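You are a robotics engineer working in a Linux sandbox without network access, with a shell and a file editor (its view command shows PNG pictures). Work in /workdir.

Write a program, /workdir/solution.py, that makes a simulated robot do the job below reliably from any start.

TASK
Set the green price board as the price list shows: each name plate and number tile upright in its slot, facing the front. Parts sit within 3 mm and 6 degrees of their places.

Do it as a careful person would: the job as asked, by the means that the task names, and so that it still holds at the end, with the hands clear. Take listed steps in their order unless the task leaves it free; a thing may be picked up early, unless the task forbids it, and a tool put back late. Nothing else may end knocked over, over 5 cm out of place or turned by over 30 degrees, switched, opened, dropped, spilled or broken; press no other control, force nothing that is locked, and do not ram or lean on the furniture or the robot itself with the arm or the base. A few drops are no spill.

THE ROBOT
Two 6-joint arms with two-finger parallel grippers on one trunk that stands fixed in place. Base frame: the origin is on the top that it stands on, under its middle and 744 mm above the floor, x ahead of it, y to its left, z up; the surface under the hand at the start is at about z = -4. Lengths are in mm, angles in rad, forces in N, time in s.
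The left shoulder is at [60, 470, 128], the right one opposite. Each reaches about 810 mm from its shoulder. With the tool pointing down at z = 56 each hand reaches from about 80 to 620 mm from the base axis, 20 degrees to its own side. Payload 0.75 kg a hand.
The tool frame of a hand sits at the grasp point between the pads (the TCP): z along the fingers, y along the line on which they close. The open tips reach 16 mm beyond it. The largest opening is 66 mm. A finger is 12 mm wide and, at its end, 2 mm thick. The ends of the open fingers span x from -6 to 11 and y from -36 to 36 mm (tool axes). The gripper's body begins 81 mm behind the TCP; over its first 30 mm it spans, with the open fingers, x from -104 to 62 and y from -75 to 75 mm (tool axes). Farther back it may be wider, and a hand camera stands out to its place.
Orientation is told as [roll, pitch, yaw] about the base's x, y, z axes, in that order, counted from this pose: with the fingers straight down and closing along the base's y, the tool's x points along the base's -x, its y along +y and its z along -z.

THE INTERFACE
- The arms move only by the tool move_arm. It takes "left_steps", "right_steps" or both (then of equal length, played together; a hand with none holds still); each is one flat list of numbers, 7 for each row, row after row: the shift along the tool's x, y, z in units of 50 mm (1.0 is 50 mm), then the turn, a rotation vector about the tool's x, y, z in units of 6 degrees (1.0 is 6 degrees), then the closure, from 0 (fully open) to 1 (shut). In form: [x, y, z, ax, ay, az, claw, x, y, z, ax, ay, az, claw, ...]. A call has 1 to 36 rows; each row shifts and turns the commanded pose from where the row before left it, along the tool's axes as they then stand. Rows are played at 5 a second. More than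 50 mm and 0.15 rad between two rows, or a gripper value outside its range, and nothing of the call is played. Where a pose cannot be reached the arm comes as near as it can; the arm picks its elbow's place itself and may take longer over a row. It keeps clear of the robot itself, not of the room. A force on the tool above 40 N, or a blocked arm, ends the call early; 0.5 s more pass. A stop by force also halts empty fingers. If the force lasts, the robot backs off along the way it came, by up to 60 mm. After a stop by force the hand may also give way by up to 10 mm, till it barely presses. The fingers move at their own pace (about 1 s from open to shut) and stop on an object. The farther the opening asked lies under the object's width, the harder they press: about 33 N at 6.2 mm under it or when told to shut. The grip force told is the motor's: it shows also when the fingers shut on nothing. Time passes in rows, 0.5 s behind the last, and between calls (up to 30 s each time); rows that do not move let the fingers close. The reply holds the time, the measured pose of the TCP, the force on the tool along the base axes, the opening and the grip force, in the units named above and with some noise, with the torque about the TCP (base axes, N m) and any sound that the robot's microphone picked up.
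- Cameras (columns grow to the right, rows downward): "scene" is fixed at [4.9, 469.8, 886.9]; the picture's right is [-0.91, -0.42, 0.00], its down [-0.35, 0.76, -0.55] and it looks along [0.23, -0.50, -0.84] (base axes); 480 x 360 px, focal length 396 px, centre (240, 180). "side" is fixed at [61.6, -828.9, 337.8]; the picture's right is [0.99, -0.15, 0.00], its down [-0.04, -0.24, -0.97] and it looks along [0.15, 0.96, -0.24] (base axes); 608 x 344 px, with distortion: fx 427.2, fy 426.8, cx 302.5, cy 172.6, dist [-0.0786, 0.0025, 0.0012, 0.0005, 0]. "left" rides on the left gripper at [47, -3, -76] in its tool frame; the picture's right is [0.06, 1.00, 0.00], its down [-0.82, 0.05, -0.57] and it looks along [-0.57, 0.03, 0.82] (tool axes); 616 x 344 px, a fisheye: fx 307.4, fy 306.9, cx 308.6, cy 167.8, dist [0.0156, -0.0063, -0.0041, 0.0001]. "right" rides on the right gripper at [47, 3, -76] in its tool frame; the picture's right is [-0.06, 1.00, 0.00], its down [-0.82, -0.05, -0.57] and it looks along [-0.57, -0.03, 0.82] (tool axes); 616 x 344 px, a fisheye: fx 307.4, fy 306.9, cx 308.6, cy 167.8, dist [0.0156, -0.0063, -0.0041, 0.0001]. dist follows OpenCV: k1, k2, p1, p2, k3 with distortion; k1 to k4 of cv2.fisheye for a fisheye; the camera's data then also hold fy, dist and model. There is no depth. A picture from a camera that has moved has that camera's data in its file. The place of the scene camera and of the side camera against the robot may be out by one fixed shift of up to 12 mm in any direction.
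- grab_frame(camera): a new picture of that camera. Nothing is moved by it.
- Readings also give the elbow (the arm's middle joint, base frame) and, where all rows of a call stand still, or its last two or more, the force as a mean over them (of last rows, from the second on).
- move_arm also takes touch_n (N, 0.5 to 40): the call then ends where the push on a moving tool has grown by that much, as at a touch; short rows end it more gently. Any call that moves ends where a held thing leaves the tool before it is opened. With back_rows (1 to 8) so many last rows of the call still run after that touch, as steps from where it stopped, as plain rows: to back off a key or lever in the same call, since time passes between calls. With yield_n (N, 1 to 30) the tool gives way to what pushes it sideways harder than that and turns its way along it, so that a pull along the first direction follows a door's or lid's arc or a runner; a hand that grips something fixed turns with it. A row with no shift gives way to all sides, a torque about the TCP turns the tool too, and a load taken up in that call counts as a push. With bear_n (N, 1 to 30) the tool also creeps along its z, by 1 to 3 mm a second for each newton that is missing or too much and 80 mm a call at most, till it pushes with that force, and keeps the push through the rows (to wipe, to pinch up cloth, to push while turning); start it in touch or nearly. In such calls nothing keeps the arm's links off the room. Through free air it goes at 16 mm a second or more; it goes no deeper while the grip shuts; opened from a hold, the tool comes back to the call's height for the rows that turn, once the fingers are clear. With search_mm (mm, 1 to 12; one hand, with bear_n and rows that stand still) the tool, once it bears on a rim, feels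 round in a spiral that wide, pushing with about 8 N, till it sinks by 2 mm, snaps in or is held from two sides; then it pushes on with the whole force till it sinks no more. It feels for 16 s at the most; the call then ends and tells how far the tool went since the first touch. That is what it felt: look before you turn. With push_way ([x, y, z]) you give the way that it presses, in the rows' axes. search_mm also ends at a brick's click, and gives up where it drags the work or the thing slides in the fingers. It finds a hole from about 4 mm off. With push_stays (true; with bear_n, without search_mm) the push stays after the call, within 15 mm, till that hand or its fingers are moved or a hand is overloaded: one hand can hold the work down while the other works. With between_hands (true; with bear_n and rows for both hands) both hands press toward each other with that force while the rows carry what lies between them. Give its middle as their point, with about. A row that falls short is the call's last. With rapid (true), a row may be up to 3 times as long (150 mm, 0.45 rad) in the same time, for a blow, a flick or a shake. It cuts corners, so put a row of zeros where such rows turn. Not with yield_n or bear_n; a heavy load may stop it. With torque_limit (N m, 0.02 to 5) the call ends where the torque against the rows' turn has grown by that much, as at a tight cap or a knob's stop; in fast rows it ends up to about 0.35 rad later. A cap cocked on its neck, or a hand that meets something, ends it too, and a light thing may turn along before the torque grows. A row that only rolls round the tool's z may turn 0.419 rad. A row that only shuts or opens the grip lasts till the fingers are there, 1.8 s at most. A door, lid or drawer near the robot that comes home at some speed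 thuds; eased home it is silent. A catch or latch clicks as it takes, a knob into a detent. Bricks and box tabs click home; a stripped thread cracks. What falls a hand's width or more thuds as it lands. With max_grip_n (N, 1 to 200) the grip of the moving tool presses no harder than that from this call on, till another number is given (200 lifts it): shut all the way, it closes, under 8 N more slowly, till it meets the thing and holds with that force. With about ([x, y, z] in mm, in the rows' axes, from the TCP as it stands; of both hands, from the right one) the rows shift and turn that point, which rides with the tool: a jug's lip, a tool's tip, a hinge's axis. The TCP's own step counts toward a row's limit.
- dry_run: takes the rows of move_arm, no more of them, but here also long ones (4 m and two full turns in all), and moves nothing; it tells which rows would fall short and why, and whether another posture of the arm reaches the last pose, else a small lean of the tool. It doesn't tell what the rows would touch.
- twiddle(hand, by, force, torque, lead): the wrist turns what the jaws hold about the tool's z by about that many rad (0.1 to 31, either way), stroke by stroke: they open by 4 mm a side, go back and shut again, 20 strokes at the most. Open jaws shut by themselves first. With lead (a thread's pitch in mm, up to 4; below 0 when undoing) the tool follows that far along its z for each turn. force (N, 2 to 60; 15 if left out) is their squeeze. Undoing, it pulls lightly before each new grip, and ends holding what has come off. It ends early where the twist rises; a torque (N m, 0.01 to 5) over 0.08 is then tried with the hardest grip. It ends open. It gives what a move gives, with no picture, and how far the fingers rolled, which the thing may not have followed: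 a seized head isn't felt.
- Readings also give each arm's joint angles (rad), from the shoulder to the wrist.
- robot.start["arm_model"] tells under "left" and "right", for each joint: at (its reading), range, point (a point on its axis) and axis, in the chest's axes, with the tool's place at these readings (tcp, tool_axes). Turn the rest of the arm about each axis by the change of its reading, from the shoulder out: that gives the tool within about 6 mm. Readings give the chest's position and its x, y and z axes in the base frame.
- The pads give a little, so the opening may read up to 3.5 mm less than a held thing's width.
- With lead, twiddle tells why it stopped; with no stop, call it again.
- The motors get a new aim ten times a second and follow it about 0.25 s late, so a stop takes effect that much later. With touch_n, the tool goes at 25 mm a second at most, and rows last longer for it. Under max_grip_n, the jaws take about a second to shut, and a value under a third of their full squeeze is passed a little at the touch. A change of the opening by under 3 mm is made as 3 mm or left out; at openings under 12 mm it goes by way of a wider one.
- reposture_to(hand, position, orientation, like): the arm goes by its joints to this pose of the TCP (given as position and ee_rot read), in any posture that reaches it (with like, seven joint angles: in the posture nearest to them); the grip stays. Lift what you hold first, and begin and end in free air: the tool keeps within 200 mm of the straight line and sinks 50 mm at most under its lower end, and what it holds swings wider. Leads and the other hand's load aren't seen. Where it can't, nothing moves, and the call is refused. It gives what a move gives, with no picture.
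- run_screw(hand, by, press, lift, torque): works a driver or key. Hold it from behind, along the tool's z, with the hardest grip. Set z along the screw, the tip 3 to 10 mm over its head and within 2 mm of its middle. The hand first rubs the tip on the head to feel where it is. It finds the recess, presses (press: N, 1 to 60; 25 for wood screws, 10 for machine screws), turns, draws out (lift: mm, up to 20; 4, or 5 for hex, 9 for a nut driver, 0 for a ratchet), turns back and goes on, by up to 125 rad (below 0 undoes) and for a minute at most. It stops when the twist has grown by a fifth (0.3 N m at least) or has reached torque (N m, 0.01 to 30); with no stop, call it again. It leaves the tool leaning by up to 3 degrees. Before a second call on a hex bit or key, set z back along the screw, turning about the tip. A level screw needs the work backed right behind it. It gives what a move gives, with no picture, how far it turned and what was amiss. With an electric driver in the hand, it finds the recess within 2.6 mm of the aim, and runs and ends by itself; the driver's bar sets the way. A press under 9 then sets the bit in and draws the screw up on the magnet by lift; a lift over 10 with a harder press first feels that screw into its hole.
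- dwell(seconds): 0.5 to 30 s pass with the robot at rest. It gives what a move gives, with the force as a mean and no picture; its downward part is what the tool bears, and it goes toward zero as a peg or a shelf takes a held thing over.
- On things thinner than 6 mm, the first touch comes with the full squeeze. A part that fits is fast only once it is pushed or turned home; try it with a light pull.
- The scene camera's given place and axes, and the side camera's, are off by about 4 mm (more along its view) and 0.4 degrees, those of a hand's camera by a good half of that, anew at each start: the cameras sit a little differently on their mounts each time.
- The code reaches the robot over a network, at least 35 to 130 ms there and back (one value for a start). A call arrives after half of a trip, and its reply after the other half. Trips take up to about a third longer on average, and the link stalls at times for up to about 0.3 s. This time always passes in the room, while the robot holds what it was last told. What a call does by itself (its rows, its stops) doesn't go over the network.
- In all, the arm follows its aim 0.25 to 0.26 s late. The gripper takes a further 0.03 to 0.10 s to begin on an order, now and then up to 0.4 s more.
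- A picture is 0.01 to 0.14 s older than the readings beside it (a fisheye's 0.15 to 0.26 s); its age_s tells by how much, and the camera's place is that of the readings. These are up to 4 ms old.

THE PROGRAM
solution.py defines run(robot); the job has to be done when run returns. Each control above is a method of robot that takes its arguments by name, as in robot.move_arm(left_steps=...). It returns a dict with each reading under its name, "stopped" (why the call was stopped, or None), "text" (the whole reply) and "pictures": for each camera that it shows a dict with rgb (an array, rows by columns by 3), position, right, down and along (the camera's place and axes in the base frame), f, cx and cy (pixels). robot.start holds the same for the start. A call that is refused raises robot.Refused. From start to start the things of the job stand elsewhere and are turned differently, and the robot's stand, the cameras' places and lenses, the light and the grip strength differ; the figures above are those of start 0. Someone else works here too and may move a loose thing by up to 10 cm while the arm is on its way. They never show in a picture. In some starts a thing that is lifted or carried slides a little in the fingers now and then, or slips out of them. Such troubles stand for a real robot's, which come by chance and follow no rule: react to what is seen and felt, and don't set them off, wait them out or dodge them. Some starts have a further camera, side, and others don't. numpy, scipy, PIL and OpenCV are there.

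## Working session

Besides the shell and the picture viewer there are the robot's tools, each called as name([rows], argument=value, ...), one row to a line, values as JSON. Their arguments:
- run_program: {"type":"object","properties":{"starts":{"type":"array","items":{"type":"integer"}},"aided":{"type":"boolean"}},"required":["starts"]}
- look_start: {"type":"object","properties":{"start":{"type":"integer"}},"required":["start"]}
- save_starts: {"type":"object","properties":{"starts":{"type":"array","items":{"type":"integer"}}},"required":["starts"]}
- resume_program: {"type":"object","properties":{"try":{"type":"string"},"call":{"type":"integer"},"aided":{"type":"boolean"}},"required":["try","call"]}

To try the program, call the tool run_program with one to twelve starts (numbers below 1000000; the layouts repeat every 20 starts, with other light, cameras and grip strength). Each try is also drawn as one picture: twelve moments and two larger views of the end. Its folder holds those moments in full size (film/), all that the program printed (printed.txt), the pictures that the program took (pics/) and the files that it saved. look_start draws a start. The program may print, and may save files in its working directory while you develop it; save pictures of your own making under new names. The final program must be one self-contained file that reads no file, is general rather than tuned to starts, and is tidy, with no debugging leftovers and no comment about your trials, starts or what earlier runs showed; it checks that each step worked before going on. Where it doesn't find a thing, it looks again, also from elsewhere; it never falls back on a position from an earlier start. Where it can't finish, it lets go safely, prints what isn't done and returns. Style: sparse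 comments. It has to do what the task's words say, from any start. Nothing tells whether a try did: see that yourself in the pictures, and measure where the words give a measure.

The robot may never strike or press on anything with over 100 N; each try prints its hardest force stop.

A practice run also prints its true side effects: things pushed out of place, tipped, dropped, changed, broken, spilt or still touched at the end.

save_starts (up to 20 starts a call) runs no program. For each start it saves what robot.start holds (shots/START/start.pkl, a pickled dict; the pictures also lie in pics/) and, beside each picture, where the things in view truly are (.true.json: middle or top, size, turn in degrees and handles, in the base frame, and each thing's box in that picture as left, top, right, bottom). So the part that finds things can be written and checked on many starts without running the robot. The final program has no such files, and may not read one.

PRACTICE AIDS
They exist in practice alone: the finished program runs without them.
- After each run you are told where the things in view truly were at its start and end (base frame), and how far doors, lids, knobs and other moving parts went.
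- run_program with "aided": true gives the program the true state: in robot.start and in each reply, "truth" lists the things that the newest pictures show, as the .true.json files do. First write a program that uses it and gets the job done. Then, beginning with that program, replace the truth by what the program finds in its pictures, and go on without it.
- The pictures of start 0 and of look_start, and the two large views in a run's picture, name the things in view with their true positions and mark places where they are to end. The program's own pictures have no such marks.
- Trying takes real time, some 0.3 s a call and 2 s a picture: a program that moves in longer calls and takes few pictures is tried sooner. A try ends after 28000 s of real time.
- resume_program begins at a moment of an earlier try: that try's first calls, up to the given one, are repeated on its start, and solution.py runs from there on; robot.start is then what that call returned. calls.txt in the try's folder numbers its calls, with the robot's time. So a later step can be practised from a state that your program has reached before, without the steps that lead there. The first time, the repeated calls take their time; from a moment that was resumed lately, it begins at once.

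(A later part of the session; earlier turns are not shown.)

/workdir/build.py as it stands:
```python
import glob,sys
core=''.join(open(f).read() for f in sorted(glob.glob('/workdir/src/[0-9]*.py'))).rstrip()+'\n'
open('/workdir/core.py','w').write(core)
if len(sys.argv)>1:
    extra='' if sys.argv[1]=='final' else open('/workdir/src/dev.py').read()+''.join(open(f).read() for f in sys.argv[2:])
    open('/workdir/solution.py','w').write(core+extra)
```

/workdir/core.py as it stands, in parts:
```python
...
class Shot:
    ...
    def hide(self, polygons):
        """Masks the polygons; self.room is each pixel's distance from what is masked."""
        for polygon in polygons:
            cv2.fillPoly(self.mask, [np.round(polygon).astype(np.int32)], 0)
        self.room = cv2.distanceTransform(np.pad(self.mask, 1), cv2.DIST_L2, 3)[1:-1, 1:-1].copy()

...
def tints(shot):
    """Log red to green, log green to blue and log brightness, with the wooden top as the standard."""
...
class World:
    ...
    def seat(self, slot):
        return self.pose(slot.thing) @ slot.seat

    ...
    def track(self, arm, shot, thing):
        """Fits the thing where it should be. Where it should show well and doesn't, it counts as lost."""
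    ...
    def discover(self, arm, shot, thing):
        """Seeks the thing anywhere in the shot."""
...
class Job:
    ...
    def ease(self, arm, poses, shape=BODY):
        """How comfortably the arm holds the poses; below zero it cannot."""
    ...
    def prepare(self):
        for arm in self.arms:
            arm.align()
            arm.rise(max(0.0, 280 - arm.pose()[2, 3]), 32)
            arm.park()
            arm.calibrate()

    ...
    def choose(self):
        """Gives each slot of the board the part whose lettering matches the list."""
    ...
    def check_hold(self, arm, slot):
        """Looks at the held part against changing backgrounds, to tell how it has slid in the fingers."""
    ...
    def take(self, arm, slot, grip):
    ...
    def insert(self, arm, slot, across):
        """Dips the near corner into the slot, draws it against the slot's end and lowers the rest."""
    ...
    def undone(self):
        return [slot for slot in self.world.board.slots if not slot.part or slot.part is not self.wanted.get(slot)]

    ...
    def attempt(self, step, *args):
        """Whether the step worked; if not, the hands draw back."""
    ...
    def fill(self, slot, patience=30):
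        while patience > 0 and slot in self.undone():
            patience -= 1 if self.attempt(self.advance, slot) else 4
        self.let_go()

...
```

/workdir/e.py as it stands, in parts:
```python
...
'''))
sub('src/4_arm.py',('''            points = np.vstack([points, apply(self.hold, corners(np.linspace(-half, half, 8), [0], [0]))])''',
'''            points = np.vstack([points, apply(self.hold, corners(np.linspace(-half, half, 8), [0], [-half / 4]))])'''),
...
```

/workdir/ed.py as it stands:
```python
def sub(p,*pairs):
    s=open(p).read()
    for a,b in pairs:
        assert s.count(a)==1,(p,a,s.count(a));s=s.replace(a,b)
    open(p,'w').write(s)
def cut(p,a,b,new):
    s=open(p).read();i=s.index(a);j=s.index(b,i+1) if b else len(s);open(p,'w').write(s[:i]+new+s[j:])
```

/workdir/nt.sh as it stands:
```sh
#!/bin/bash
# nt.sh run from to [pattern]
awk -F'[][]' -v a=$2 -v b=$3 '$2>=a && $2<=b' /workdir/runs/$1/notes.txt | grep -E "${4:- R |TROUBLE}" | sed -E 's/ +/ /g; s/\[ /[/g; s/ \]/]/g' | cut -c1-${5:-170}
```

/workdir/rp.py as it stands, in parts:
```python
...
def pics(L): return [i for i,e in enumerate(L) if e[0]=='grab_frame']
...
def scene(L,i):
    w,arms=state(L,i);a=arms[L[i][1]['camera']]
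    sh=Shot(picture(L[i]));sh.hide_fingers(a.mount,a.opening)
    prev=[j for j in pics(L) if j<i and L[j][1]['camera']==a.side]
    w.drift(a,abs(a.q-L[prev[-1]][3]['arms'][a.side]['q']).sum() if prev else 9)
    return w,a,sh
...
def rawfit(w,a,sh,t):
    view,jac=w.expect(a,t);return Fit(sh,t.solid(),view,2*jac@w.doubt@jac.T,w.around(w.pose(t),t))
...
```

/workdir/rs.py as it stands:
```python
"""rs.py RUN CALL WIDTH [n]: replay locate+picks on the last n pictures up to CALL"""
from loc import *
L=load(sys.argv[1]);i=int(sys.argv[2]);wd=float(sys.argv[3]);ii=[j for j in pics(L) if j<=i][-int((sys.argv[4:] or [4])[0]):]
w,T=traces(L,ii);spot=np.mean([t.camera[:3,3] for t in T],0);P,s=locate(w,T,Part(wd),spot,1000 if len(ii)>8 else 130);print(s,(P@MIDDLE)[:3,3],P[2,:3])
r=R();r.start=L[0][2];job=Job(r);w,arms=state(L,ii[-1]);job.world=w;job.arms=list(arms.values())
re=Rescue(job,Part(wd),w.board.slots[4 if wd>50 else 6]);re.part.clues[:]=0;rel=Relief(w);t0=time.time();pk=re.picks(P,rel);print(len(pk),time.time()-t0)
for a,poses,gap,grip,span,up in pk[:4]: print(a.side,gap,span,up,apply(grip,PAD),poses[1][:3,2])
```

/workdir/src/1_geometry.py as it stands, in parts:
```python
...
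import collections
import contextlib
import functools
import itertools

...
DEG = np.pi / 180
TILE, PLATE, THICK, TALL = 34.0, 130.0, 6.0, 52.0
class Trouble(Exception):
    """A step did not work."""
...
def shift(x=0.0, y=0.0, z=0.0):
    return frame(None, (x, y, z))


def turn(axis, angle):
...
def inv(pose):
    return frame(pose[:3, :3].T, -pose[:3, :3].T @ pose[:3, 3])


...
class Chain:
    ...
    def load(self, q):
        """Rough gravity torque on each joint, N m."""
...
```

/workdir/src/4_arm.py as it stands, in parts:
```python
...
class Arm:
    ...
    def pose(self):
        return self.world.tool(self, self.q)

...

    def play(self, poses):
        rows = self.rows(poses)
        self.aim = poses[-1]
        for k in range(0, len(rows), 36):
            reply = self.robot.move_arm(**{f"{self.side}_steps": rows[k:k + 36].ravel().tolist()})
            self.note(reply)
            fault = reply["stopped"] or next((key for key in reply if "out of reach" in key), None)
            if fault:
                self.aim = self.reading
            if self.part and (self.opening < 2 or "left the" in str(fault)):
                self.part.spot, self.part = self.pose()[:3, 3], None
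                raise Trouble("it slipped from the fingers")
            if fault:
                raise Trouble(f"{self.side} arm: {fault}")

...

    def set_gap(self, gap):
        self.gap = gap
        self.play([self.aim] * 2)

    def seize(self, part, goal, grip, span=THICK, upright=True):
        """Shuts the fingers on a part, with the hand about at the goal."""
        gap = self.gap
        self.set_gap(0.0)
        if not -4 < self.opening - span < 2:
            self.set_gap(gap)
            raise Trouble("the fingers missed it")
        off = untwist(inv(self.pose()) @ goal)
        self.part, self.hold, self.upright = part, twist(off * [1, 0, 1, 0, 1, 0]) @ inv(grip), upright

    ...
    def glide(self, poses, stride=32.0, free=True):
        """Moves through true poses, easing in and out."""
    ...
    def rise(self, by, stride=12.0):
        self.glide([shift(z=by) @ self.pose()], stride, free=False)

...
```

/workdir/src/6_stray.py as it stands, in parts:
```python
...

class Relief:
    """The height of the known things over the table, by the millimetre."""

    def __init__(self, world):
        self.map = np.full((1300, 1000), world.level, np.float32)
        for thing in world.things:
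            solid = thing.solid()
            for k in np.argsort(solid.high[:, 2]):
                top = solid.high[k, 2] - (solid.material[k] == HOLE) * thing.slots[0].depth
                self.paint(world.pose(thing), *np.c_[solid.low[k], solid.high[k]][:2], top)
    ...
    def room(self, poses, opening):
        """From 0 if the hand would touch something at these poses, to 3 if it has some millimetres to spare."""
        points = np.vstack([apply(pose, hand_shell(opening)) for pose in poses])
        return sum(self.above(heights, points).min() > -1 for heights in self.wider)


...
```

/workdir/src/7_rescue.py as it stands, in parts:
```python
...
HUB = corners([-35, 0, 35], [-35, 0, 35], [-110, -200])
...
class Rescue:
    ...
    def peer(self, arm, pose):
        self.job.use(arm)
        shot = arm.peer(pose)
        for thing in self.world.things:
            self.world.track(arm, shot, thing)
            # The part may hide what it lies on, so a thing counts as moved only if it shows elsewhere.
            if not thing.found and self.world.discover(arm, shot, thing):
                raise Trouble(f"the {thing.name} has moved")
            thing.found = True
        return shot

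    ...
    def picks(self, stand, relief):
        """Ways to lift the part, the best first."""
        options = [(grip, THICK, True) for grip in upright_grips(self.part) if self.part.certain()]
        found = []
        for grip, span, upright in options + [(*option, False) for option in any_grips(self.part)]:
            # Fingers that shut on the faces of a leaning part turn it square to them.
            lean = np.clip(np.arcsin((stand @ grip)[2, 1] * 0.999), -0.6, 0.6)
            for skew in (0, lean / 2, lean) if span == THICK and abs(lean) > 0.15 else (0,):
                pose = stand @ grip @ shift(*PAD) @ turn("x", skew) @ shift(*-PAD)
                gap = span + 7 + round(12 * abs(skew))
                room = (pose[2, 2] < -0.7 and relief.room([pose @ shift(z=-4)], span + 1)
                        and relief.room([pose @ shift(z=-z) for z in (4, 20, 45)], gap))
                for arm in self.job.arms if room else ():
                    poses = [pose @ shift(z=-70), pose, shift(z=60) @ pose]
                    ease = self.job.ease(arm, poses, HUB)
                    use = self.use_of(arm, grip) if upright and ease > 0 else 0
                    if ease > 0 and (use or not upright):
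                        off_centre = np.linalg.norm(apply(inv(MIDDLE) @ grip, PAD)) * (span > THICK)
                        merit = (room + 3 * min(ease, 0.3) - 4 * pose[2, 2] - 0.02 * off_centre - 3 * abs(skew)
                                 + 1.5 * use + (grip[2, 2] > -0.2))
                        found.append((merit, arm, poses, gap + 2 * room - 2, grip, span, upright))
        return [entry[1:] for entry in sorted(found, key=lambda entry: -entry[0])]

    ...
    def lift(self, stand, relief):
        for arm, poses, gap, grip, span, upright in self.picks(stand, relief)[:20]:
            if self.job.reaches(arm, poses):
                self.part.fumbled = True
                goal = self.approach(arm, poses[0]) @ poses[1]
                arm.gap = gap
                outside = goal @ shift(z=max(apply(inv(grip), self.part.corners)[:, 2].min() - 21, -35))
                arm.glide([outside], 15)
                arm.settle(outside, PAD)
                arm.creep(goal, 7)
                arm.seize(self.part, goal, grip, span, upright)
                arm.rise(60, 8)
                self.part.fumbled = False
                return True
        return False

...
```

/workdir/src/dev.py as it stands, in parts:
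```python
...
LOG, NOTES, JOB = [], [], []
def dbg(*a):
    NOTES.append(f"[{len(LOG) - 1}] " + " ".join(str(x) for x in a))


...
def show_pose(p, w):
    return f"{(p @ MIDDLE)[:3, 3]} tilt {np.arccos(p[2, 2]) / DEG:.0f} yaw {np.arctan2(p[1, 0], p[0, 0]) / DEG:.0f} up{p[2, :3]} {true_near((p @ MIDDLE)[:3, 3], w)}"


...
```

View /workdir/v/m.png

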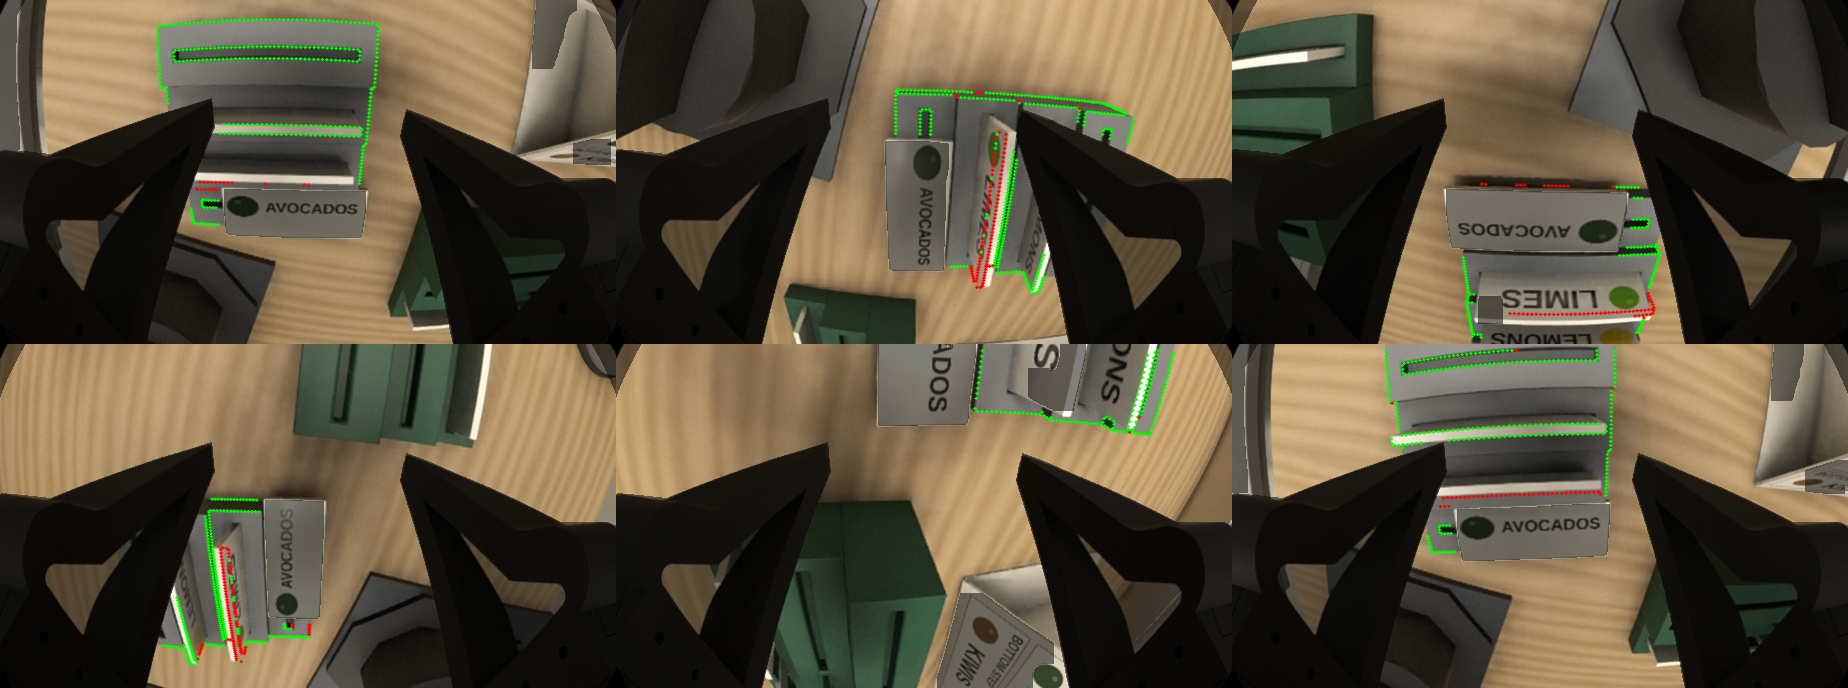

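```bash
cd /workdir && cat > /tmp/e1.py <<'E'
import sys; sys.path.insert(0,'/workdir')
from ed import *
sub('src/1_geometry.py',("import contextlib\n","import contextlib\nimport copy\n"))
sub('src/6_stray.py',('''class Relief:
''','''def uncovered(shot):
    """The shot without its broad white patches, under which a fallen part may hide a thing's edges."""
    warm, yellow, light = tints(shot)
    white = cv2.morphologyEx(np.uint8((warm + yellow < 0.36) & (light > 0.05)), cv2.MORPH_CLOSE, np.ones((5, 5)))
    cv2.drawContours(white, cv2.findContours(white, cv2.RETR_EXTERNAL, cv2.CHAIN_APPROX_SIMPLE)[0], -1, 1, -1)
    rest = copy.copy(shot)
    rest.mask = shot.mask * (1 - cv2.morphologyEx(white, cv2.MORPH_OPEN, np.ones((25, 25))))
    rest.hide([])
    return rest


class Relief:
'''))
sub('src/7_rescue.py',('''        shot = arm.peer(pose)
        for thing in self.world.things:
            self.world.track(arm, shot, thing)
''','''        shot = arm.peer(pose)
        rest = uncovered(shot)
        for thing in self.world.things:
            self.world.track(arm, rest, thing)
'''),("self.world.discover(arm, shot, thing):","self.world.discover(arm, rest, thing):"),
("found.append((merit, arm, poses, gap + 2 * room - 2, grip, span, upright))","found.append((merit, arm, poses, gap + 2 * room - 2, grip, span, upright, skew))"),
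("for arm, poses, gap, grip, span, upright in self.picks","for arm, poses, gap, grip, span, upright, skew in self.picks"),
("arm.seize(self.part, goal, grip, span, upright)\n                arm.rise(60, 8)","arm.seize(self.part, goal, grip, span, upright, skew)\n                arm.rise(60, 8)"))
sub('src/4_arm.py',("def play(self, poses):","def play(self, poses, **options):"),
('''rows[k:k + 36].ravel().tolist()})''','''rows[k:k + 36].ravel().tolist()}, **options)'''),
('''    def set_gap(self, gap):
        self.gap = gap
        self.play([self.aim] * 2)
''','''    def set_gap(self, gap, squeeze=200):
        self.gap = gap
        self.play([self.aim] * 2, max_grip_n=squeeze)
'''),
('''    def seize(self, part, goal, grip, span=THICK, upright=True):
        """Shuts the fingers on a part, with the hand about at the goal."""
        gap = self.gap
        self.set_gap(0.0)
        if not -4 < self.opening - span < 2:
            self.set_gap(gap)
            raise Trouble("the fingers missed it")
''','''    def seize(self, part, goal, grip, span=THICK, upright=True, skew=0.0):
        """Shuts the fingers on a part, with the hand about at the goal. On its edges they first feel for it lightly."""
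        gap = self.gap
        for squeeze in (200,) if span == THICK else (10, 200):
            self.set_gap(0.0, squeeze)
            if not -4 < self.opening - span < 2 + 10 * abs(skew) + 20 / squeeze:
                self.set_gap(gap)
                raise Trouble("the fingers missed it")
'''))
E
python3 /tmp/e1.py && python3 build.py && sed -i 's/grip,span,up in pk/grip,span,up,sk in pk/' rs.py && cat > /tmp/um.py <<'E'
import sys; sys.path.insert(0,'/workdir')
from rp import *
D=[]
for run in ('031_start72','031_start73','031_start74'):
    L=load(run)
    for i in pics(L)[20::4]:
        w,a,sh=scene(L,i)
        if a.part or a.opening<60: continue
        u=uncovered(sh)
        for t in w.things:
            f,g=rawfit(w,a,sh,t),rawfit(w,a,u,t)
            if f.support>60: D.append((f.quality,g.quality,f.support,g.support,np.linalg.norm((f.view-g.view)[:3,3])))
D=np.array(D); print(len(D),D.mean(0),np.percentile(D[:,1]-D[:,0],[0,5,50,95,100]),np.percentile(D[:,3]/D[:,2],[0,5,50]))
E
python3 /tmp/um.py
cat > src/x10.py <<'E'


def lean(job, source, target, angle, back):
    stop, plan = job.plan(source, target)
    arm = plan.arm
    job.take(arm, source, plan.grip)
    job.check_hold(arm, stop)
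    for angle in np.arange(angle, 5, -3):
        at = lambda h: job.world.seat(stop) @ shift(0, back, stop.depth + h) @ turn("x", -angle * DEG) @ inv(arm.hold)
        if job.ease(arm, [at(40), at(3)], HUB) > 0 and Relief(job.world).room([at(3)], 10):
            break
    arm.glide([at(40), at(3)], 12)
    arm.part.spot, arm.part = arm.pose()[:3, 3], None
    arm.set_gap(10.0)
    arm.glide([arm.pose() @ shift(z=-60)], 12, free=False)
    dbg("R DROP", angle, back)


def dev_main(job):
    rng = np.random.default_rng(int(abs(job.arms[0].reading[:3, 3].sum()) * 1000))
    job.prepare()
    job.choose()
    for k in (1 + rng.integers(3), 5 + rng.integers(3), 0, 4):
        slot = job.slots[k]
        source = next(s for s in job.slots if s.part is job.wanted[slot])
        job.attempt(job.survey)
        job.attempt(lean, job, source, slot, rng.uniform(18, 28), rng.uniform(1.5, 5))
        job.fill(slot)
        dbg("R END", slot not in job.undone(), show_pose(job.world.seat(slot), slot.width))
        if slot in job.undone():
            print("FAILED", len(LOG))
E
python3 build.py dev src/x10.py
```

```text
92 [  0.85   0.87 310.49 307.78   0.01] [-0.01 -0.    0.    0.12  0.32] [0.9  0.94 1.  ]
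```

run_program(starts=[73,69,72], aided=true)

```text
start 73: the program ran to its end; ended at 950 s after 391 calls; force stops 0; side effects: none; picture: runs/033_start73/film.png
truly, at the start (base frame, mm): price board middle [324.0, 28.0, 57.0], turned -89.0 degrees; kiwi name plate middle [327.0, 380.0, 60.0], turned -59.0 degrees; number zero tile middle [116.0, -162.0, 30.0], turned -84.0 degrees; number seven tile middle [213.0, -198.0, 50.0], turned -84.0 degrees; number five tile middle [172.0, -249.0, 40.0], turned -84.0 degrees; avocado name plate middle [208.0, 310.0, 30.0], turned -59.0 degrees; number one tile middle [126.0, -253.0, 30.0], turned -84.0 degrees; number four tile middle [167.0, -203.0, 40.0], turned -84.0 degrees; number eight tile middle [217.0, -244.0, 50.0], turned -84.0 degrees; lime name plate middle [248.0, 333.0, 40.0], turned -59.0 degrees; number zero tile middle [121.0, -208.0, 30.0], turned -84.0 degrees; number five tile middle [176.0, -294.0, 40.0], turned -84.0 degrees; number nine tile middle [222.0, -290.0, 50.0], turned -84.0 degrees; number six tile middle [208.0, -152.0, 50.0], turned -84.0 degrees; number three tile middle [162.0, -157.0, 40.0], turned -84.0 degrees; tile holder middle [169.0, -226.0, 16.0], turned -84.0 degrees
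truly, at the end (base frame, mm): price board middle [324.0, 28.0, 57.0], turned -89.0 degrees; kiwi name plate middle [272.0, 113.0, 35.0], turned -89.0 degrees; number zero tile middle [116.0, -162.0, 30.0], turned -84.0 degrees; number seven tile middle [212.0, -198.0, 50.0], turned -84.0 degrees; number five tile middle [172.0, -249.0, 40.0], turned -84.0 degrees; avocado name plate middle [322.0, 114.0, 67.0], turned -89.0 degrees; number one tile middle [324.0, -2.0, 67.0], turned -89.0 degrees; number four tile middle [167.0, -203.0, 40.0], turned -84.0 degrees; number eight tile middle [217.0, -244.0, 50.0], turned -84.0 degrees; lime name plate middle [248.0, 333.0, 40.0], turned -59.0 degrees; number zero tile middle [274.0, -2.0, 35.0], turned -89.0 degrees; number five tile middle [177.0, -295.0, 40.0], turned -84.0 degrees; number nine tile middle [222.0, -290.0, 50.0], turned -84.0 degrees; number six tile middle [207.0, -152.0, 50.0], turned -84.0 degrees; number three tile middle [162.0, -157.0, 40.0], turned -84.0 degrees; price list middle [577.0, -18.0, 129.0], turned -88.0 degrees
108 advance [1] it is not seated
205 advance [5] it is not seated
296 advance [0] it is not seated
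384 advance [4] it is not seated
calls 392 cpu 81

start 69: the program ran to its end; ended at 990 s after 408 calls; force stops 0; side effects: none; picture: runs/033_start69/film.png
truly, at the start (base frame, mm): price board middle [246.0, 67.0, 52.0], turned -78.0 degrees; kiwi name plate middle [378.0, 427.0, 55.0], turned -74.0 degrees; number zero tile middle [259.0, -163.0, 25.0], turned -84.0 degrees; number seven tile middle [355.0, -199.0, 45.0], turned -84.0 degrees; number five tile middle [314.0, -250.0, 35.0], turned -84.0 degrees; avocado name plate middle [246.0, 388.0, 25.0], turned -74.0 degrees; number one tile middle [268.0, -254.0, 25.0], turned -84.0 degrees; number four tile middle [309.0, -204.0, 35.0], turned -84.0 degrees; number eight tile middle [359.0, -245.0, 45.0], turned -84.0 degrees; lime name plate middle [290.0, 401.0, 35.0], turned -74.0 degrees; number zero tile middle [263.0, -209.0, 25.0], turned -84.0 degrees; number five tile middle [318.0, -296.0, 35.0], turned -84.0 degrees; number nine tile middle [364.0, -291.0, 45.0], turned -84.0 degrees; number six tile middle [350.0, -154.0, 45.0], turned -84.0 degrees; number three tile middle [304.0, -158.0, 35.0], turned -84.0 degrees; price list middle [514.0, -11.0, 124.0], turned -74.0 degrees
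truly, at the end (base frame, mm): price board middle [246.0, 67.0, 52.0], turned -78.0 degrees; kiwi name plate middle [179.0, 141.0, 30.0], turned -78.0 degrees; number zero tile middle [259.0, -163.0, 25.0], turned -84.0 degrees; number seven tile middle [215.0, -27.0, 30.0], turned -78.0 degrees; number five tile middle [314.0, -250.0, 35.0], turned -84.0 degrees; avocado name plate middle [227.0, 152.0, 62.0], turned -78.0 degrees; number one tile middle [268.0, -254.0, 25.0], turned -84.0 degrees; number four tile middle [309.0, -204.0, 35.0], turned -84.0 degrees; number eight tile middle [272.0, -58.0, 62.0], turned -77.0 degrees; lime name plate middle [290.0, 401.0, 35.0], turned -74.0 degrees; number zero tile middle [263.0, -209.0, 25.0], turned -84.0 degrees; number five tile middle [318.0, -296.0, 35.0], turned -84.0 degrees; number nine tile middle [364.0, -291.0, 45.0], turned -84.0 degrees; number three tile middle [304.0, -158.0, 35.0], turned -84.0 degrees; number six tile middle [350.0, -154.0, 45.0], turned -84.0 degrees; number two tile middle [272.0, -300.0, 25.0], turned -84.0 degrees
129 advance [2] it is not seated
227 advance [7] it is not seated
313 advance [0] it is not seated
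401 advance [4] it is not seated
calls 409 cpu 88

start 72: the program ran to its end; ended at 885 s after 406 calls; force stops 0; side effects: none; picture: runs/033_start72/film.png
truly, at the start (base frame, mm): price board middle [366.0, 72.0, 55.0], turned -79.0 degrees; kiwi name plate middle [320.0, 359.0, 58.0], turned -106.0 degrees; number zero tile middle [331.0, -205.0, 28.0], turned -79.0 degrees; number seven tile middle [430.0, -231.0, 48.0], turned -79.0 degrees; number five tile middle [394.0, -286.0, 38.0], turned -79.0 degrees; avocado name plate middle [187.0, 398.0, 28.0], turned -106.0 degrees; number one tile middle [349.0, -295.0, 28.0], turned -79.0 degrees; number four tile middle [385.0, -241.0, 38.0], turned -79.0 degrees; number eight tile middle [439.0, -277.0, 48.0], turned -79.0 degrees; lime name plate middle [232.0, 385.0, 38.0], turned -106.0 degrees; number zero tile middle [340.0, -250.0, 28.0], turned -79.0 degrees; number five tile middle [404.0, -331.0, 38.0], turned -79.0 degrees; number nine tile middle [449.0, -322.0, 48.0], turned -79.0 degrees; number three tile middle [376.0, -196.0, 38.0], turned -79.0 degrees; number six tile middle [421.0, -186.0, 48.0], turned -79.0 degrees; number two tile middle [358.0, -340.0, 28.0], turned -79.0 degrees
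truly, at the end (base frame, mm): price board middle [367.0, 73.0, 55.0], turned -79.0 degrees; kiwi name plate middle [301.0, 148.0, 33.0], turned -79.0 degrees; number zero tile middle [331.0, -205.0, 28.0], turned -79.0 degrees; number seven tile middle [430.0, -231.0, 48.0], turned -79.0 degrees; number five tile middle [394.0, -286.0, 38.0], turned -79.0 degrees; avocado name plate middle [350.0, 157.0, 65.0], turned -79.0 degrees; number one tile middle [349.0, -295.0, 28.0], turned -79.0 degrees; number four tile middle [383.0, -12.0, 65.0], turned -79.0 degrees; number eight tile middle [439.0, -277.0, 48.0], turned -79.0 degrees; lime name plate middle [232.0, 385.0, 38.0], turned -106.0 degrees; number zero tile middle [340.0, -250.0, 28.0], turned -79.0 degrees; number five tile middle [342.0, -62.0, 33.0], turned -79.0 degrees; number six tile middle [421.0, -186.0, 48.0], turned -79.0 degrees; number three tile middle [376.0, -196.0, 38.0], turned -79.0 degrees; price list middle [625.0, 83.0, 128.0], turned -93.0 degrees; number two tile middle [358.0, -340.0, 28.0], turned -79.0 degrees
109 advance [3] it is not seated
199 advance [6] it is not seated
289 advance [0] it is not seated
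399 advance [4] it is not seated
calls 407 cpu 85
```

```bash
cd /workdir && for s in 73 69 72; do echo == $s; grep "R DROP\|R locate\|picks\|seize\|sight\|drag\|creep" runs/033_start$s/notes.txt | sed 's/up\[[^]]*\]//' | cut -c1-150 | grep -v "locate.*tilt 0 yaw [-0-9.]*$"; done | head -90
```

```text
== 73
[47] seize R right o4.8 True pad [-0.4  0.  31.7] F[0.1 0.7 3. ]
[55] R DROP 18.787679409633395 2.297729020301316
[65] R locate 2.9 [284.3  -1.2  44.2] tilt 158 yaw 93  true number zero  [-2.3  0.2 -0.2] tilt 21 yaw -88.0
[65] picks R 356 left span 6.0 upright True pad [ 0.  0. 32.] z [-0. -0. -1.] gap 19.0
[86] creep R miss [ 0.8  0.7 -1.6] F[-3.1  2.9  3.7]
[87] seize R left o5.1 True pad [ 2.2  0.  30.4] F[-8.2  4.5  0.8]
[126] seize R right o4.8 True pad [-0.   0.  31.6] F[0.7 0.6 3.9]
[134] R DROP 15.59272064184755 3.8838755003066217
[145] R locate 4.5 [340.7  -1.8  75. ] tilt 35 yaw 86  true number one t [-2.7 -0.2 -0. ] tilt 34 yaw -95.0
[145] picks R 42 left span 34.0 upright False pad [-0.  -1.5 41.4] z [ 0.5  0.1 -0.9] gap 43.0
[163] creep R miss [ 2.6  1.7 -4.5] F[-3.1  5.6  6.7]
[165] seize R left o33.0 False pad [-0.  -5.8 43.5] F[-1.1 -1.3  7.3]
[171] sight R off [-1.4  1.5  0.8  0.7  0.5  1. ] [321.6  -1.8 307.3] tilt 60 yaw -179  true number one t [-1.6  0.8 -1.3] tilt 60 yaw -180.0
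[174] seize R right o4.8 False pad [-1.   0.  11.4] F[-3.7 -3.   0.6]
[182] sight R off [ 1.3  0.3  1.1 -1.5  1.2  1.3] [220.6   1.5 309.6] tilt 90 yaw -178  true number one t [-1.6 -0.5  0.4] tilt 90 yaw 180.0
[186] seize R left o5.1 True pad [ 1.5  0.  31. ] F[-2.8  1.6 -0.2]
[222] seize R left o4.8 True pad [-40.5   0.   35.1] F[0.6 0.2 2.1]
[230] R DROP 22.045762988281005 3.4482094973750126
[238] R locate 4.0 [286.9 113.7  41.3] tilt 148 yaw -89  true kiwi name pl [-1.9 -0.7 -0.3] tilt 33 yaw -89.0
[238] picks R 22 left span 6.0 upright False pad [-57.   0.  44.] z [-0. -0. -1.] gap 24.0
[253] creep R miss [ 0.2  0.  -3.8] F[-0.5  2.3  8.1]
[254] seize R left o10.2 False pad [-56.5   0.   47.6] F[-2.6  4.4 12.6]
[260] sight R off [ 0.9  1.4 -0.2 -0.   0.8 -0.7] [219.2   0.4 307. ] tilt 91 yaw -178  true kiwi name pl [ 0.8 -3.4 -2. ] tilt 89 yaw 179.0
[264] seize R right o4.8 False pad [42.2  0.   9.1] F[-1.1 -5.3 -0.2]
[272] sight R off [ 2.5 -2.2 -1.8  0.9 -1.4 -0.1] [320.4  -2.1 309.2] tilt 90 yaw 2  true kiwi name pl [-2.4 -1.9 -4.2] tilt 91 yaw 1.0
[276] seize R left o4.8 True pad [-41.3   0.   34.5] F[-2.3  5.  -0.2]
[311] seize R left o4.8 True pad [-41.8   0.   34.6] F[0.2 0.1 3.7]
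[319] R DROP 20.005358063653794 4.7336922301478666
[327] R locate 3.7 [336.5 115.7  73.4] tilt 32 yaw -89  true avocado name [-1.5 -1.7 -0.4] tilt 33 yaw -89.0
[327] picks R 40 left span 6.0 upright False pad [-57.   0.  44.] z [-0.  0. -1.] gap 24.0
[343] creep R miss [-1.   0.3 -3.6] F[-1.6  0.2 15.8]
[344] seize R left o10.2 False pad [-55.8   0.   47.7] F[-2.1  1.2 12.3]
[350] sight R off [-0. -0. -0. -0.  0. -0.] [222.4   0.8 305.8] tilt 89 yaw 178  true avocado name [-1.4 -4.8 -2.8] tilt 89 yaw 177.0
[353] seize R right o4.8 False pad [42.   0.   9.5] F[-3.3 -6.5  0. ]
[360] sight R off [ 1.6 -1.3 -1.7  0.7  0.4  1. ] [221.3   0.1 306.8] tilt 91 yaw -179  true avocado name [-2.3 -3.1  0.2] tilt 90 yaw 179.0
[364] seize R left o4.8 True pad [-40.1   0.   34.7] F[-2.4  2.8 -0.3]
== 69
[51] seize R right o4.7 True pad [-0.2  0.  31.2] F[0.  1.3 8.7]
[59] R DROP 17.714721749191767 3.7986188709359983
[69] R locate 4.5 [223.3 -27.7  37.1] tilt 148 yaw -78  true number seven [ 3.7  2.7 -1.1] tilt 33 yaw -78.0
[69] picks R 79 left span 34.0 upright False pad [-0.  -2.6 42.5] z [-0. -0. -1.] gap 45.0
[83] creep R miss [-0.6  0.1 -4.4] F[ 2.1 -1.  15.1]
[85] seize R left o32.9 False pad [-0.  -4.8 46.2] F[0.8 0.7 7. ]
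[90] sight R off [-2.9  1.2 -2.5 -0.5  1.5  1.2] [318.8  -2.1 305.4] tilt 102 yaw -2  true number seven [ 6.2  4.1 -0.4] tilt 99 yaw -1.0
[96] seize R right o5.0 False pad [-0.1  0.  11.8] F[1.6 3.8 0.7]
[104] sight R off [ 2.4 -0.8  1.4 -1.1 -0.   0.8] [220.5   2.2 306.7] tilt 90 yaw -179  true number seven [ 3.5  2.8 -0.7] tilt 89 yaw 176.0
[108] seize R left o5.0 True pad [ 2.3  0.  31.5] F[-1.   5.3 -0.7]
[147] seize R right o4.7 True pad [-0.4  0.  31.8] F[ 3.3  2.2 -0.2]
[155] R DROP 18.705385079517885 3.8959917287711052
[163] R locate 3.7 [282.3 -59.4  70.8] tilt 33 yaw -81  true number eight [ 3.7  2.4 -0.8] tilt 33 yaw -82.0
[163] picks R 137 right span 34.0 upright False pad [-0.  -2.1 23.9] z [ 0.2  0.1 -1. ] gap 45.0
[183] creep R miss [-0.9 -0.5  0.5] F[-0.7 -0.8  0.6]
[185] seize R right o32.9 False pad [-0.  -0.9 23.9] F[0.3 0.8 1.8]
[190] sight R off [-3.6  2.9 -0.8  1.9  0.6  0.6] [324.6   2.1 305.9] tilt 110 yaw 179  true number eight [ 0.4  7.9 -3.9] tilt 108 yaw -180.0
[194] seize R left o5.0 False pad [ 0.1  0.  13. ] F[-2.5  4.3  0.3]
[202] sight R off [ 1.1 -2.2 -0.6 -0.2  1.   2.2] [322.5   0.7 313. ] tilt 89 yaw 176  true number eight [0.5 6.3 2. ] tilt 91 yaw -178.0
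[205] seize R right o5.0 True pad [ 0.1  0.  30.5] F[-4.1 -3.4  0. ]
[243] seize R left o5.0 True pad [-41.7   0.   34.7] F[-0.1  0.9  1.8]
[251] R DROP 22.548793178206047 3.192627250979556
[259] R locate 2.8 [183.2 141.7  38.7] tilt 23 yaw 102  true kiwi name pl [ 3.8  1.3 -0.7] tilt 23 yaw -78.0
[259] picks R 274 left span 6.0 upright False pad [-57.   0.  44.] z [-0.4 -0.1 -0.9] gap 17.0
[273] creep R miss [-3.2 -0.2 -4.9] F[ 3.8  4.4 17.4]
[274] seize R left o5.0 False pad [-56.    0.   47.6] F[ 4.   0.8 11.1]
[280] sight R off [ 1.9  1.5 -0.  -0.2 -0.7  0.4] [317.8   0.2 304.8] tilt 89 yaw 175  true kiwi name pl [ 5.2  0.8 -0.8] tilt 90 yaw 178.0
[283] seize R right o5.0 False pad [41.2  0.   9. ] F[-3.1 -4.3  0.6]
[290] sight R off [-0.8 -0.8 -1.6 -0.4  0.2 -0.3] [319.3  -0.6 310. ] tilt 90 yaw -82  true kiwi name pl [ 4.7  2.6 -1. ] tilt 91 yaw -115.0
[293] seize R left o5.0 True pad [-39.3   0.   34. ] F[-0.4  2.5  0.7]
[329] seize R left o5.0 True pad [-42.    0.   34.7] F[ 1.7 -1.   0.6]
[337] R DROP 21.561368108968477 3.14739327979359
[345] R locate 3.7 [236.1 151.7  68.6] tilt 148 yaw -78  true avocado name [ 3.9  2.3 -0.6] tilt 33 yaw -78.0
[345] picks R 22 left span 6.0 upright False pad [-57.   0.  44.] z [-0.  0. -1.] gap 24.0
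[357] creep R miss [-0.6  0.6 -4.4] F[0.7 1.3 9.2]
[358] seize R left o9.9 False pad [-56.2   0.   48.5] F[ 3.4 -0.6 14.3]
[364] sight R off [-0.  0. -0. -0. -0.  0.] [219.8   0.8 307.9] tilt 90 yaw 180  true avocado name [ 3.2 -0.8 -1.9] tilt 90 yaw -180.0
[367] seize R right o5.0 False pad [41.1  0.   9.4] F[-2.2 -3.6  0. ]
[374] sight R off [-0.3 -1.8 -2.6 -0.   0.3  0.5] [220.9  -2.2 308.6] tilt 90 yaw -180  true avocado name [ 2.1  2.2 -0.6] tilt 90 yaw -180.0
[378] seize R left o5.0 True pad [-41.7   0.   34.4] F[-2.   2.1  1. ]
== 72
[53] seize R right o5.1 True pad [ 0.1 -0.  31.6] F[-2.4 -0.8  5.5]
[61] R DROP 18.253040136763158 1.545055470802664
[69] R locate 2.2 [346.9 -63.6  42.4] tilt 163 yaw 98  true number five  [ 1.1  0.6 -0.4] tilt 17 yaw -80.0
[69] picks R 467 right span 6.0 upright True pad [ 0.  0. 32.] z [-0.1 -0.1 -1. ] gap 17.0
[90] creep R miss [ 0.3  0.3 -0.3] F[-1.7 -2.6  5.2]
[91] seize R right o5.5 True pad [-2.2  0.  31.7] F[-5.7 -2.7  4.5]
[124] seize R right o5.1 True pad [-0.2  0.  32.2] F[1.1 0.6 8.2]
[132] R DROP 9.505284163240017 2.2942616437764434
[140] R locate 5.6 [394.4  -9.4  72. ] tilt 34 yaw 101  true number four  [1.6 0.4 0. ] tilt 33 yaw -79.0
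[140] picks R 43 right span 34.0 upright False pad [ 0.  -2.1 41.9] z [ 0.2  0.  -1. ] gap 45.0
[156] creep R miss [ 0.3 -0.7 -3.2] F[0.7 1.6 3.2]
```

```bash
cd /workdir && python3 - <<'E'
import pickle
for s in (73,69,72):
    L=pickle.load(open(f'runs/033_start{s}/log.pkl','rb'))
    for i,(n,k,r,st) in enumerate(L):
        if k.get('max_grip_n')==10:
            h='left' if 'left_steps' in k else 'right'
            print(i,r[h+'_opening'],r[h+'_grip_force'],L[i+1][2][h+'_opening'],L[i+1][2][h+'_grip_force'])
E
python3 - <<'E'
import sys; sys.path.insert(0,'/workdir')
import os; os.chdir('/workdir')
from ed import *
sub('src/4_arm.py',(" + 20 / squeeze:",":"))
E
python3 build.py dev src/x9.py
```

```text
164 33.3 8.8 33.0 31.1
84 33.5 9.3 32.9 32.2
184 33.5 9.1 32.9 30.9
157 33.5 9.5 33.1 19.6
```

run_program(starts=[69,75,71,78], aided=true)

```text
start 69: the program ran to its end; ended at 1392 s after 566 calls; force stops 0; side effects: none; picture: runs/034_start69/film.png
truly, at the start (base frame, mm): price board middle [246.0, 67.0, 52.0], turned -78.0 degrees; kiwi name plate middle [378.0, 427.0, 55.0], turned -74.0 degrees; number zero tile middle [259.0, -163.0, 25.0], turned -84.0 degrees; number seven tile middle [355.0, -199.0, 45.0], turned -84.0 degrees; number five tile middle [314.0, -250.0, 35.0], turned -84.0 degrees; avocado name plate middle [246.0, 388.0, 25.0], turned -74.0 degrees; number one tile middle [268.0, -254.0, 25.0], turned -84.0 degrees; number four tile middle [309.0, -204.0, 35.0], turned -84.0 degrees; number eight tile middle [359.0, -245.0, 45.0], turned -84.0 degrees; lime name plate middle [290.0, 401.0, 35.0], turned -74.0 degrees; number zero tile middle [263.0, -209.0, 25.0], turned -84.0 degrees;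 number five tile middle [318.0, -296.0, 35.0], turned -84.0 degrees; number nine tile middle [364.0, -291.0, 45.0], turned -84.0 degrees; number six tile middle [350.0, -154.0, 45.0], turned -84.0 degrees; number three tile middle [304.0, -158.0, 35.0], turned -84.0 degrees; price list middle [514.0, -11.0, 124.0], turned -74.0 degrees
truly, at the end (base frame, mm): price board middle [246.0, 67.0, 52.0], turned -78.0 degrees; kiwi name plate middle [179.0, 141.0, 30.0], turned -78.0 degrees; number zero tile middle [203.0, 28.0, 30.0], turned -78.0 degrees; number seven tile middle [355.0, -199.0, 45.0], turned -84.0 degrees; number five tile middle [314.0, -250.0, 35.0], turned -84.0 degrees; avocado name plate middle [228.0, 151.0, 62.0], turned -78.0 degrees; number one tile middle [252.0, 37.0, 62.0], turned -78.0 degrees; number four tile middle [309.0, -204.0, 35.0], turned -84.0 degrees; number eight tile middle [359.0, -245.0, 45.0], turned -84.0 degrees; lime name plate middle [289.0, 401.0, 35.0], turned -74.0 degrees; number zero tile middle [263.0, -209.0, 25.0], turned -84.0 degrees; number five tile middle [312.0, -7.0, 94.0], turned -78.0 degrees; number nine tile middle [364.0, -291.0, 45.0], turned -84.0 degrees; number three tile middle [304.0, -158.0, 35.0], turned -84.0 degrees; number six tile middle [350.0, -154.0, 45.0], turned -84.0 degrees; number two tile middle [272.0, -300.0, 25.0], turned -84.0 degrees
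60 advance [1] the price board has moved
134 advance [1] it is not seated
200 advance [5] it is not seated
204 advance [5] the price board has moved
268 advance [10] it is not seated
323 advance [0] it slipped from the fingers
347 advance [0] the plate holder has moved
353 advance [0] the plate holder has moved
408 advance [0] it is not seated
455 advance [4] the fingers missed it
480 advance [4] the plate holder has moved
556 advance [4] it is not seated
calls 567 cpu 169

start 75: the program ran to its end; ended at 1370 s after 582 calls; force stops 0; side effects: none; picture: runs/034_start75/film.png
truly, at the start (base frame, mm): price board middle [304.0, 65.0, 57.0], turned 93.0 degrees; kiwi name plate middle [362.0, 368.0, 60.0], turned -88.0 degrees; number zero tile middle [223.0, -179.0, 30.0], turned -94.0 degrees; number seven tile middle [312.0, -231.0, 50.0], turned -94.0 degrees; number five tile middle [263.0, -274.0, 40.0], turned -94.0 degrees; avocado name plate middle [224.0, 363.0, 30.0], turned -88.0 degrees; number one tile middle [217.0, -271.0, 30.0], turned -94.0 degrees; number four tile middle [266.0, -228.0, 40.0], turned -94.0 degrees; number eight tile middle [309.0, -277.0, 50.0], turned -94.0 degrees; lime name plate middle [270.0, 365.0, 40.0], turned -88.0 degrees; number zero tile middle [220.0, -225.0, 30.0], turned -94.0 degrees; number five tile middle [260.0, -320.0, 40.0], turned -94.0 degrees; number nine tile middle [306.0, -323.0, 50.0], turned -94.0 degrees; price list middle [498.0, 42.0, 130.0], turned -89.0 degrees; number six tile middle [315.0, -185.0, 50.0], turned -94.0 degrees; number three tile middle [269.0, -182.0, 40.0], turned -94.0 degrees
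truly, at the end (base frame, mm): price board middle [304.0, 65.0, 57.0], turned 93.0 degrees; kiwi name plate middle [358.0, -18.0, 35.0], turned 93.0 degrees; number zero tile middle [223.0, -179.0, 30.0], turned -94.0 degrees; number seven tile middle [312.0, -231.0, 50.0], turned -94.0 degrees; number five tile middle [263.0, -274.0, 40.0], turned -94.0 degrees; avocado name plate middle [308.0, -21.0, 67.0], turned 93.0 degrees; number one tile middle [302.0, 96.0, 67.0], turned 93.0 degrees; number four tile middle [266.0, -228.0, 40.0], turned -94.0 degrees; number eight tile middle [309.0, -277.0, 50.0], turned -94.0 degrees; lime name plate middle [271.0, 366.0, 40.0], turned -88.0 degrees; number zero tile middle [352.0, 98.0, 35.0], turned 93.0 degrees; number five tile middle [347.0, 195.0, 35.0], turned 93.0 degrees; number nine tile middle [309.0, -323.0, 50.0], turned -94.0 degrees; price list middle [499.0, 42.0, 130.0], turned -89.0 degrees; number three tile middle [269.0, -182.0, 40.0], turned -94.0 degrees; number six tile middle [315.0, -185.0, 50.0], turned -94.0 degrees
91 advance [1] the fingers missed it
94 advance [1] the price board has moved
164 advance [1] it is not seated
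176 advance [1] the price board has moved
181 advance [1] the price board has moved
234 advance [1] it is not seated
316 advance [3] it is not seated
408 advance [5] it is not seated
495 advance [0] it is not seated
521 advance [4] the plate holder has moved
575 advance [4] it is not seated
calls 583 cpu 136

start 71: the program ran to its end; ended at 938 s after 411 calls; force stops 0; side effects: none; picture: runs/034_start71/film.png
truly, at the start (base frame, mm): price board middle [345.0, 79.0, 53.0], turned -53.0 degrees; kiwi name plate middle [367.0, 374.0, 56.0], turned -97.0 degrees; number zero tile middle [262.0, -196.0, 26.0], turned -71.0 degrees; number seven tile middle [364.0, -209.0, 46.0], turned -71.0 degrees; number five tile middle [336.0, -268.0, 36.0], turned -71.0 degrees; avocado name plate middle [230.0, 391.0, 26.0], turned -97.0 degrees; number one tile middle [292.0, -283.0, 26.0], turned -71.0 degrees; number four tile middle [321.0, -225.0, 36.0], turned -71.0 degrees; number eight tile middle [379.0, -253.0, 46.0], turned -71.0 degrees; lime name plate middle [276.0, 385.0, 36.0], turned -97.0 degrees; number zero tile middle [277.0, -240.0, 26.0], turned -71.0 degrees; number five tile middle [351.0, -311.0, 36.0], turned -71.0 degrees; number nine tile middle [394.0, -296.0, 46.0], turned -71.0 degrees; number six tile middle [349.0, -166.0, 46.0], turned -71.0 degrees; number three tile middle [305.0, -181.0, 36.0], turned -71.0 degrees; tile holder middle [328.0, -246.0, 12.0], turned -71.0 degrees
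truly, at the end (base frame, mm): price board middle [345.0, 79.0, 53.0], turned -53.0 degrees; kiwi name plate middle [253.0, 117.0, 31.0], turned -53.0 degrees; number zero tile middle [262.0, -196.0, 26.0], turned -71.0 degrees; number seven tile middle [364.0, -209.0, 46.0], turned -71.0 degrees; number five tile middle [336.0, -268.0, 36.0], turned -71.0 degrees; avocado name plate middle [293.0, 148.0, 63.0], turned -53.0 degrees; number one tile middle [363.0, 55.0, 63.0], turned -53.0 degrees; number four tile middle [397.0, 11.0, 63.0], turned -53.0 degrees; number eight tile middle [379.0, -253.0, 46.0], turned -71.0 degrees; lime name plate middle [276.0, 385.0, 36.0], turned -97.0 degrees; number zero tile middle [323.0, 25.0, 31.0], turned -52.0 degrees; number five tile middle [351.0, -311.0, 36.0], turned -71.0 degrees; number nine tile middle [394.0, -296.0, 46.0], turned -71.0 degrees; number six tile middle [349.0, -166.0, 46.0], turned -71.0 degrees; number three tile middle [305.0, -181.0, 36.0], turned -71.0 degrees; number two tile middle [307.0, -327.0, 26.0], turned -71.0 degrees
125 advance [5] it is not seated
206 advance [6] it is not seated
210 advance [6] the price board has moved
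246 advance [6] the arms cannot pass it on
246 advance [6] the arms cannot pass it on
246 advance [6] the arms cannot pass it on
246 advance [6] the arms cannot pass it on
246 advance [6] the arms cannot pass it on
246 set_down [] the table has no room
FAILED 246
315 advance [0] no longer there: price board
340 advance [0] it is not seated
404 advance [4] it is not seated
calls 412 cpu 95

start 78: the program ran to its end; ended at 1242 s after 513 calls; force stops 0; side effects: none; picture: runs/034_start78/film.png
truly, at the start (base frame, mm): price board middle [370.0, 57.0, 57.0], turned -85.0 degrees; kiwi name plate middle [453.0, 340.0, 60.0], turned -114.0 degrees; number zero tile middle [217.0, -228.0, 30.0], turned -88.0 degrees; number seven tile middle [310.0, -271.0, 50.0], turned -88.0 degrees; number five tile middle [266.0, -318.0, 40.0], turned -88.0 degrees; avocado name plate middle [327.0, 396.0, 30.0], turned -114.0 degrees; number one tile middle [220.0, -320.0, 30.0], turned -88.0 degrees; number four tile middle [264.0, -272.0, 40.0], turned -88.0 degrees; number eight tile middle [312.0, -317.0, 50.0], turned -88.0 degrees; lime name plate middle [369.0, 377.0, 40.0], turned -114.0 degrees; number zero tile middle [218.0, -274.0, 30.0], turned -88.0 degrees; number five tile middle [267.0, -364.0, 40.0], turned -88.0 degrees; number nine tile middle [313.0, -362.0, 50.0], turned -88.0 degrees; number six tile middle [309.0, -225.0, 50.0], turned -88.0 degrees; number three tile middle [263.0, -226.0, 40.0], turned -88.0 degrees; tile holder middle [265.0, -295.0, 16.0], turned -88.0 degrees
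truly, at the end (base frame, mm): price board middle [370.0, 57.0, 57.0], turned -85.0 degrees; kiwi name plate middle [313.0, 138.0, 35.0], turned -85.0 degrees; number zero tile middle [217.0, -228.0, 30.0], turned -88.0 degrees; number seven tile middle [310.0, -271.0, 50.0], turned -88.0 degrees; number five tile middle [284.0, -318.0, 37.0], turned -88.0 degrees; avocado name plate middle [363.0, 142.0, 67.0], turned -85.0 degrees; number one tile middle [235.0, -312.0, 26.0], turned -69.0 degrees; number four tile middle [378.0, -29.0, 67.0], turned -85.0 degrees; number eight tile middle [381.0, -71.0, 67.0], turned -85.0 degrees; lime name plate middle [367.0, 378.0, 40.0], turned -114.0 degrees; number zero tile middle [218.0, -274.0, 30.0], turned -88.0 degrees; number five tile middle [267.0, -364.0, 40.0], turned -88.0 degrees; number nine tile middle [313.0, -362.0, 50.0], turned -88.0 degrees; price list middle [624.0, -30.0, 130.0], turned -89.0 degrees; number six tile middle [308.0, -225.0, 50.0], turned -88.0 degrees; number three tile middle [263.0, -226.0, 40.0], turned -88.0 degrees
84 advance [5] the tile holder has moved
92 advance [5] a fallen part cannot be gripped
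167 advance [5] a fallen part cannot be gripped
176 advance [5] a fallen part cannot be gripped
185 advance [5] the tile holder has moved
238 advance [5] the tile holder has moved
FAILED 238
294 advance [6] it is not seated
331 advance [7] a fallen part cannot be gripped
334 advance [7] the price board has moved
397 advance [7] it is not seated
409 drop [33, 0] no longer there: plate holder
506 advance [4] it is not seated
calls 514 cpu 155
```

```bash
cd /workdir; ./nt.sh 034_start71 140 275 "R \|TROUBLE" 190
```

```text
(no output)
```

```bash
cd /workdir && ./nt.sh 034_start78 40 240 "R \|TROUBLE" 175
```

```text
(no output)
```

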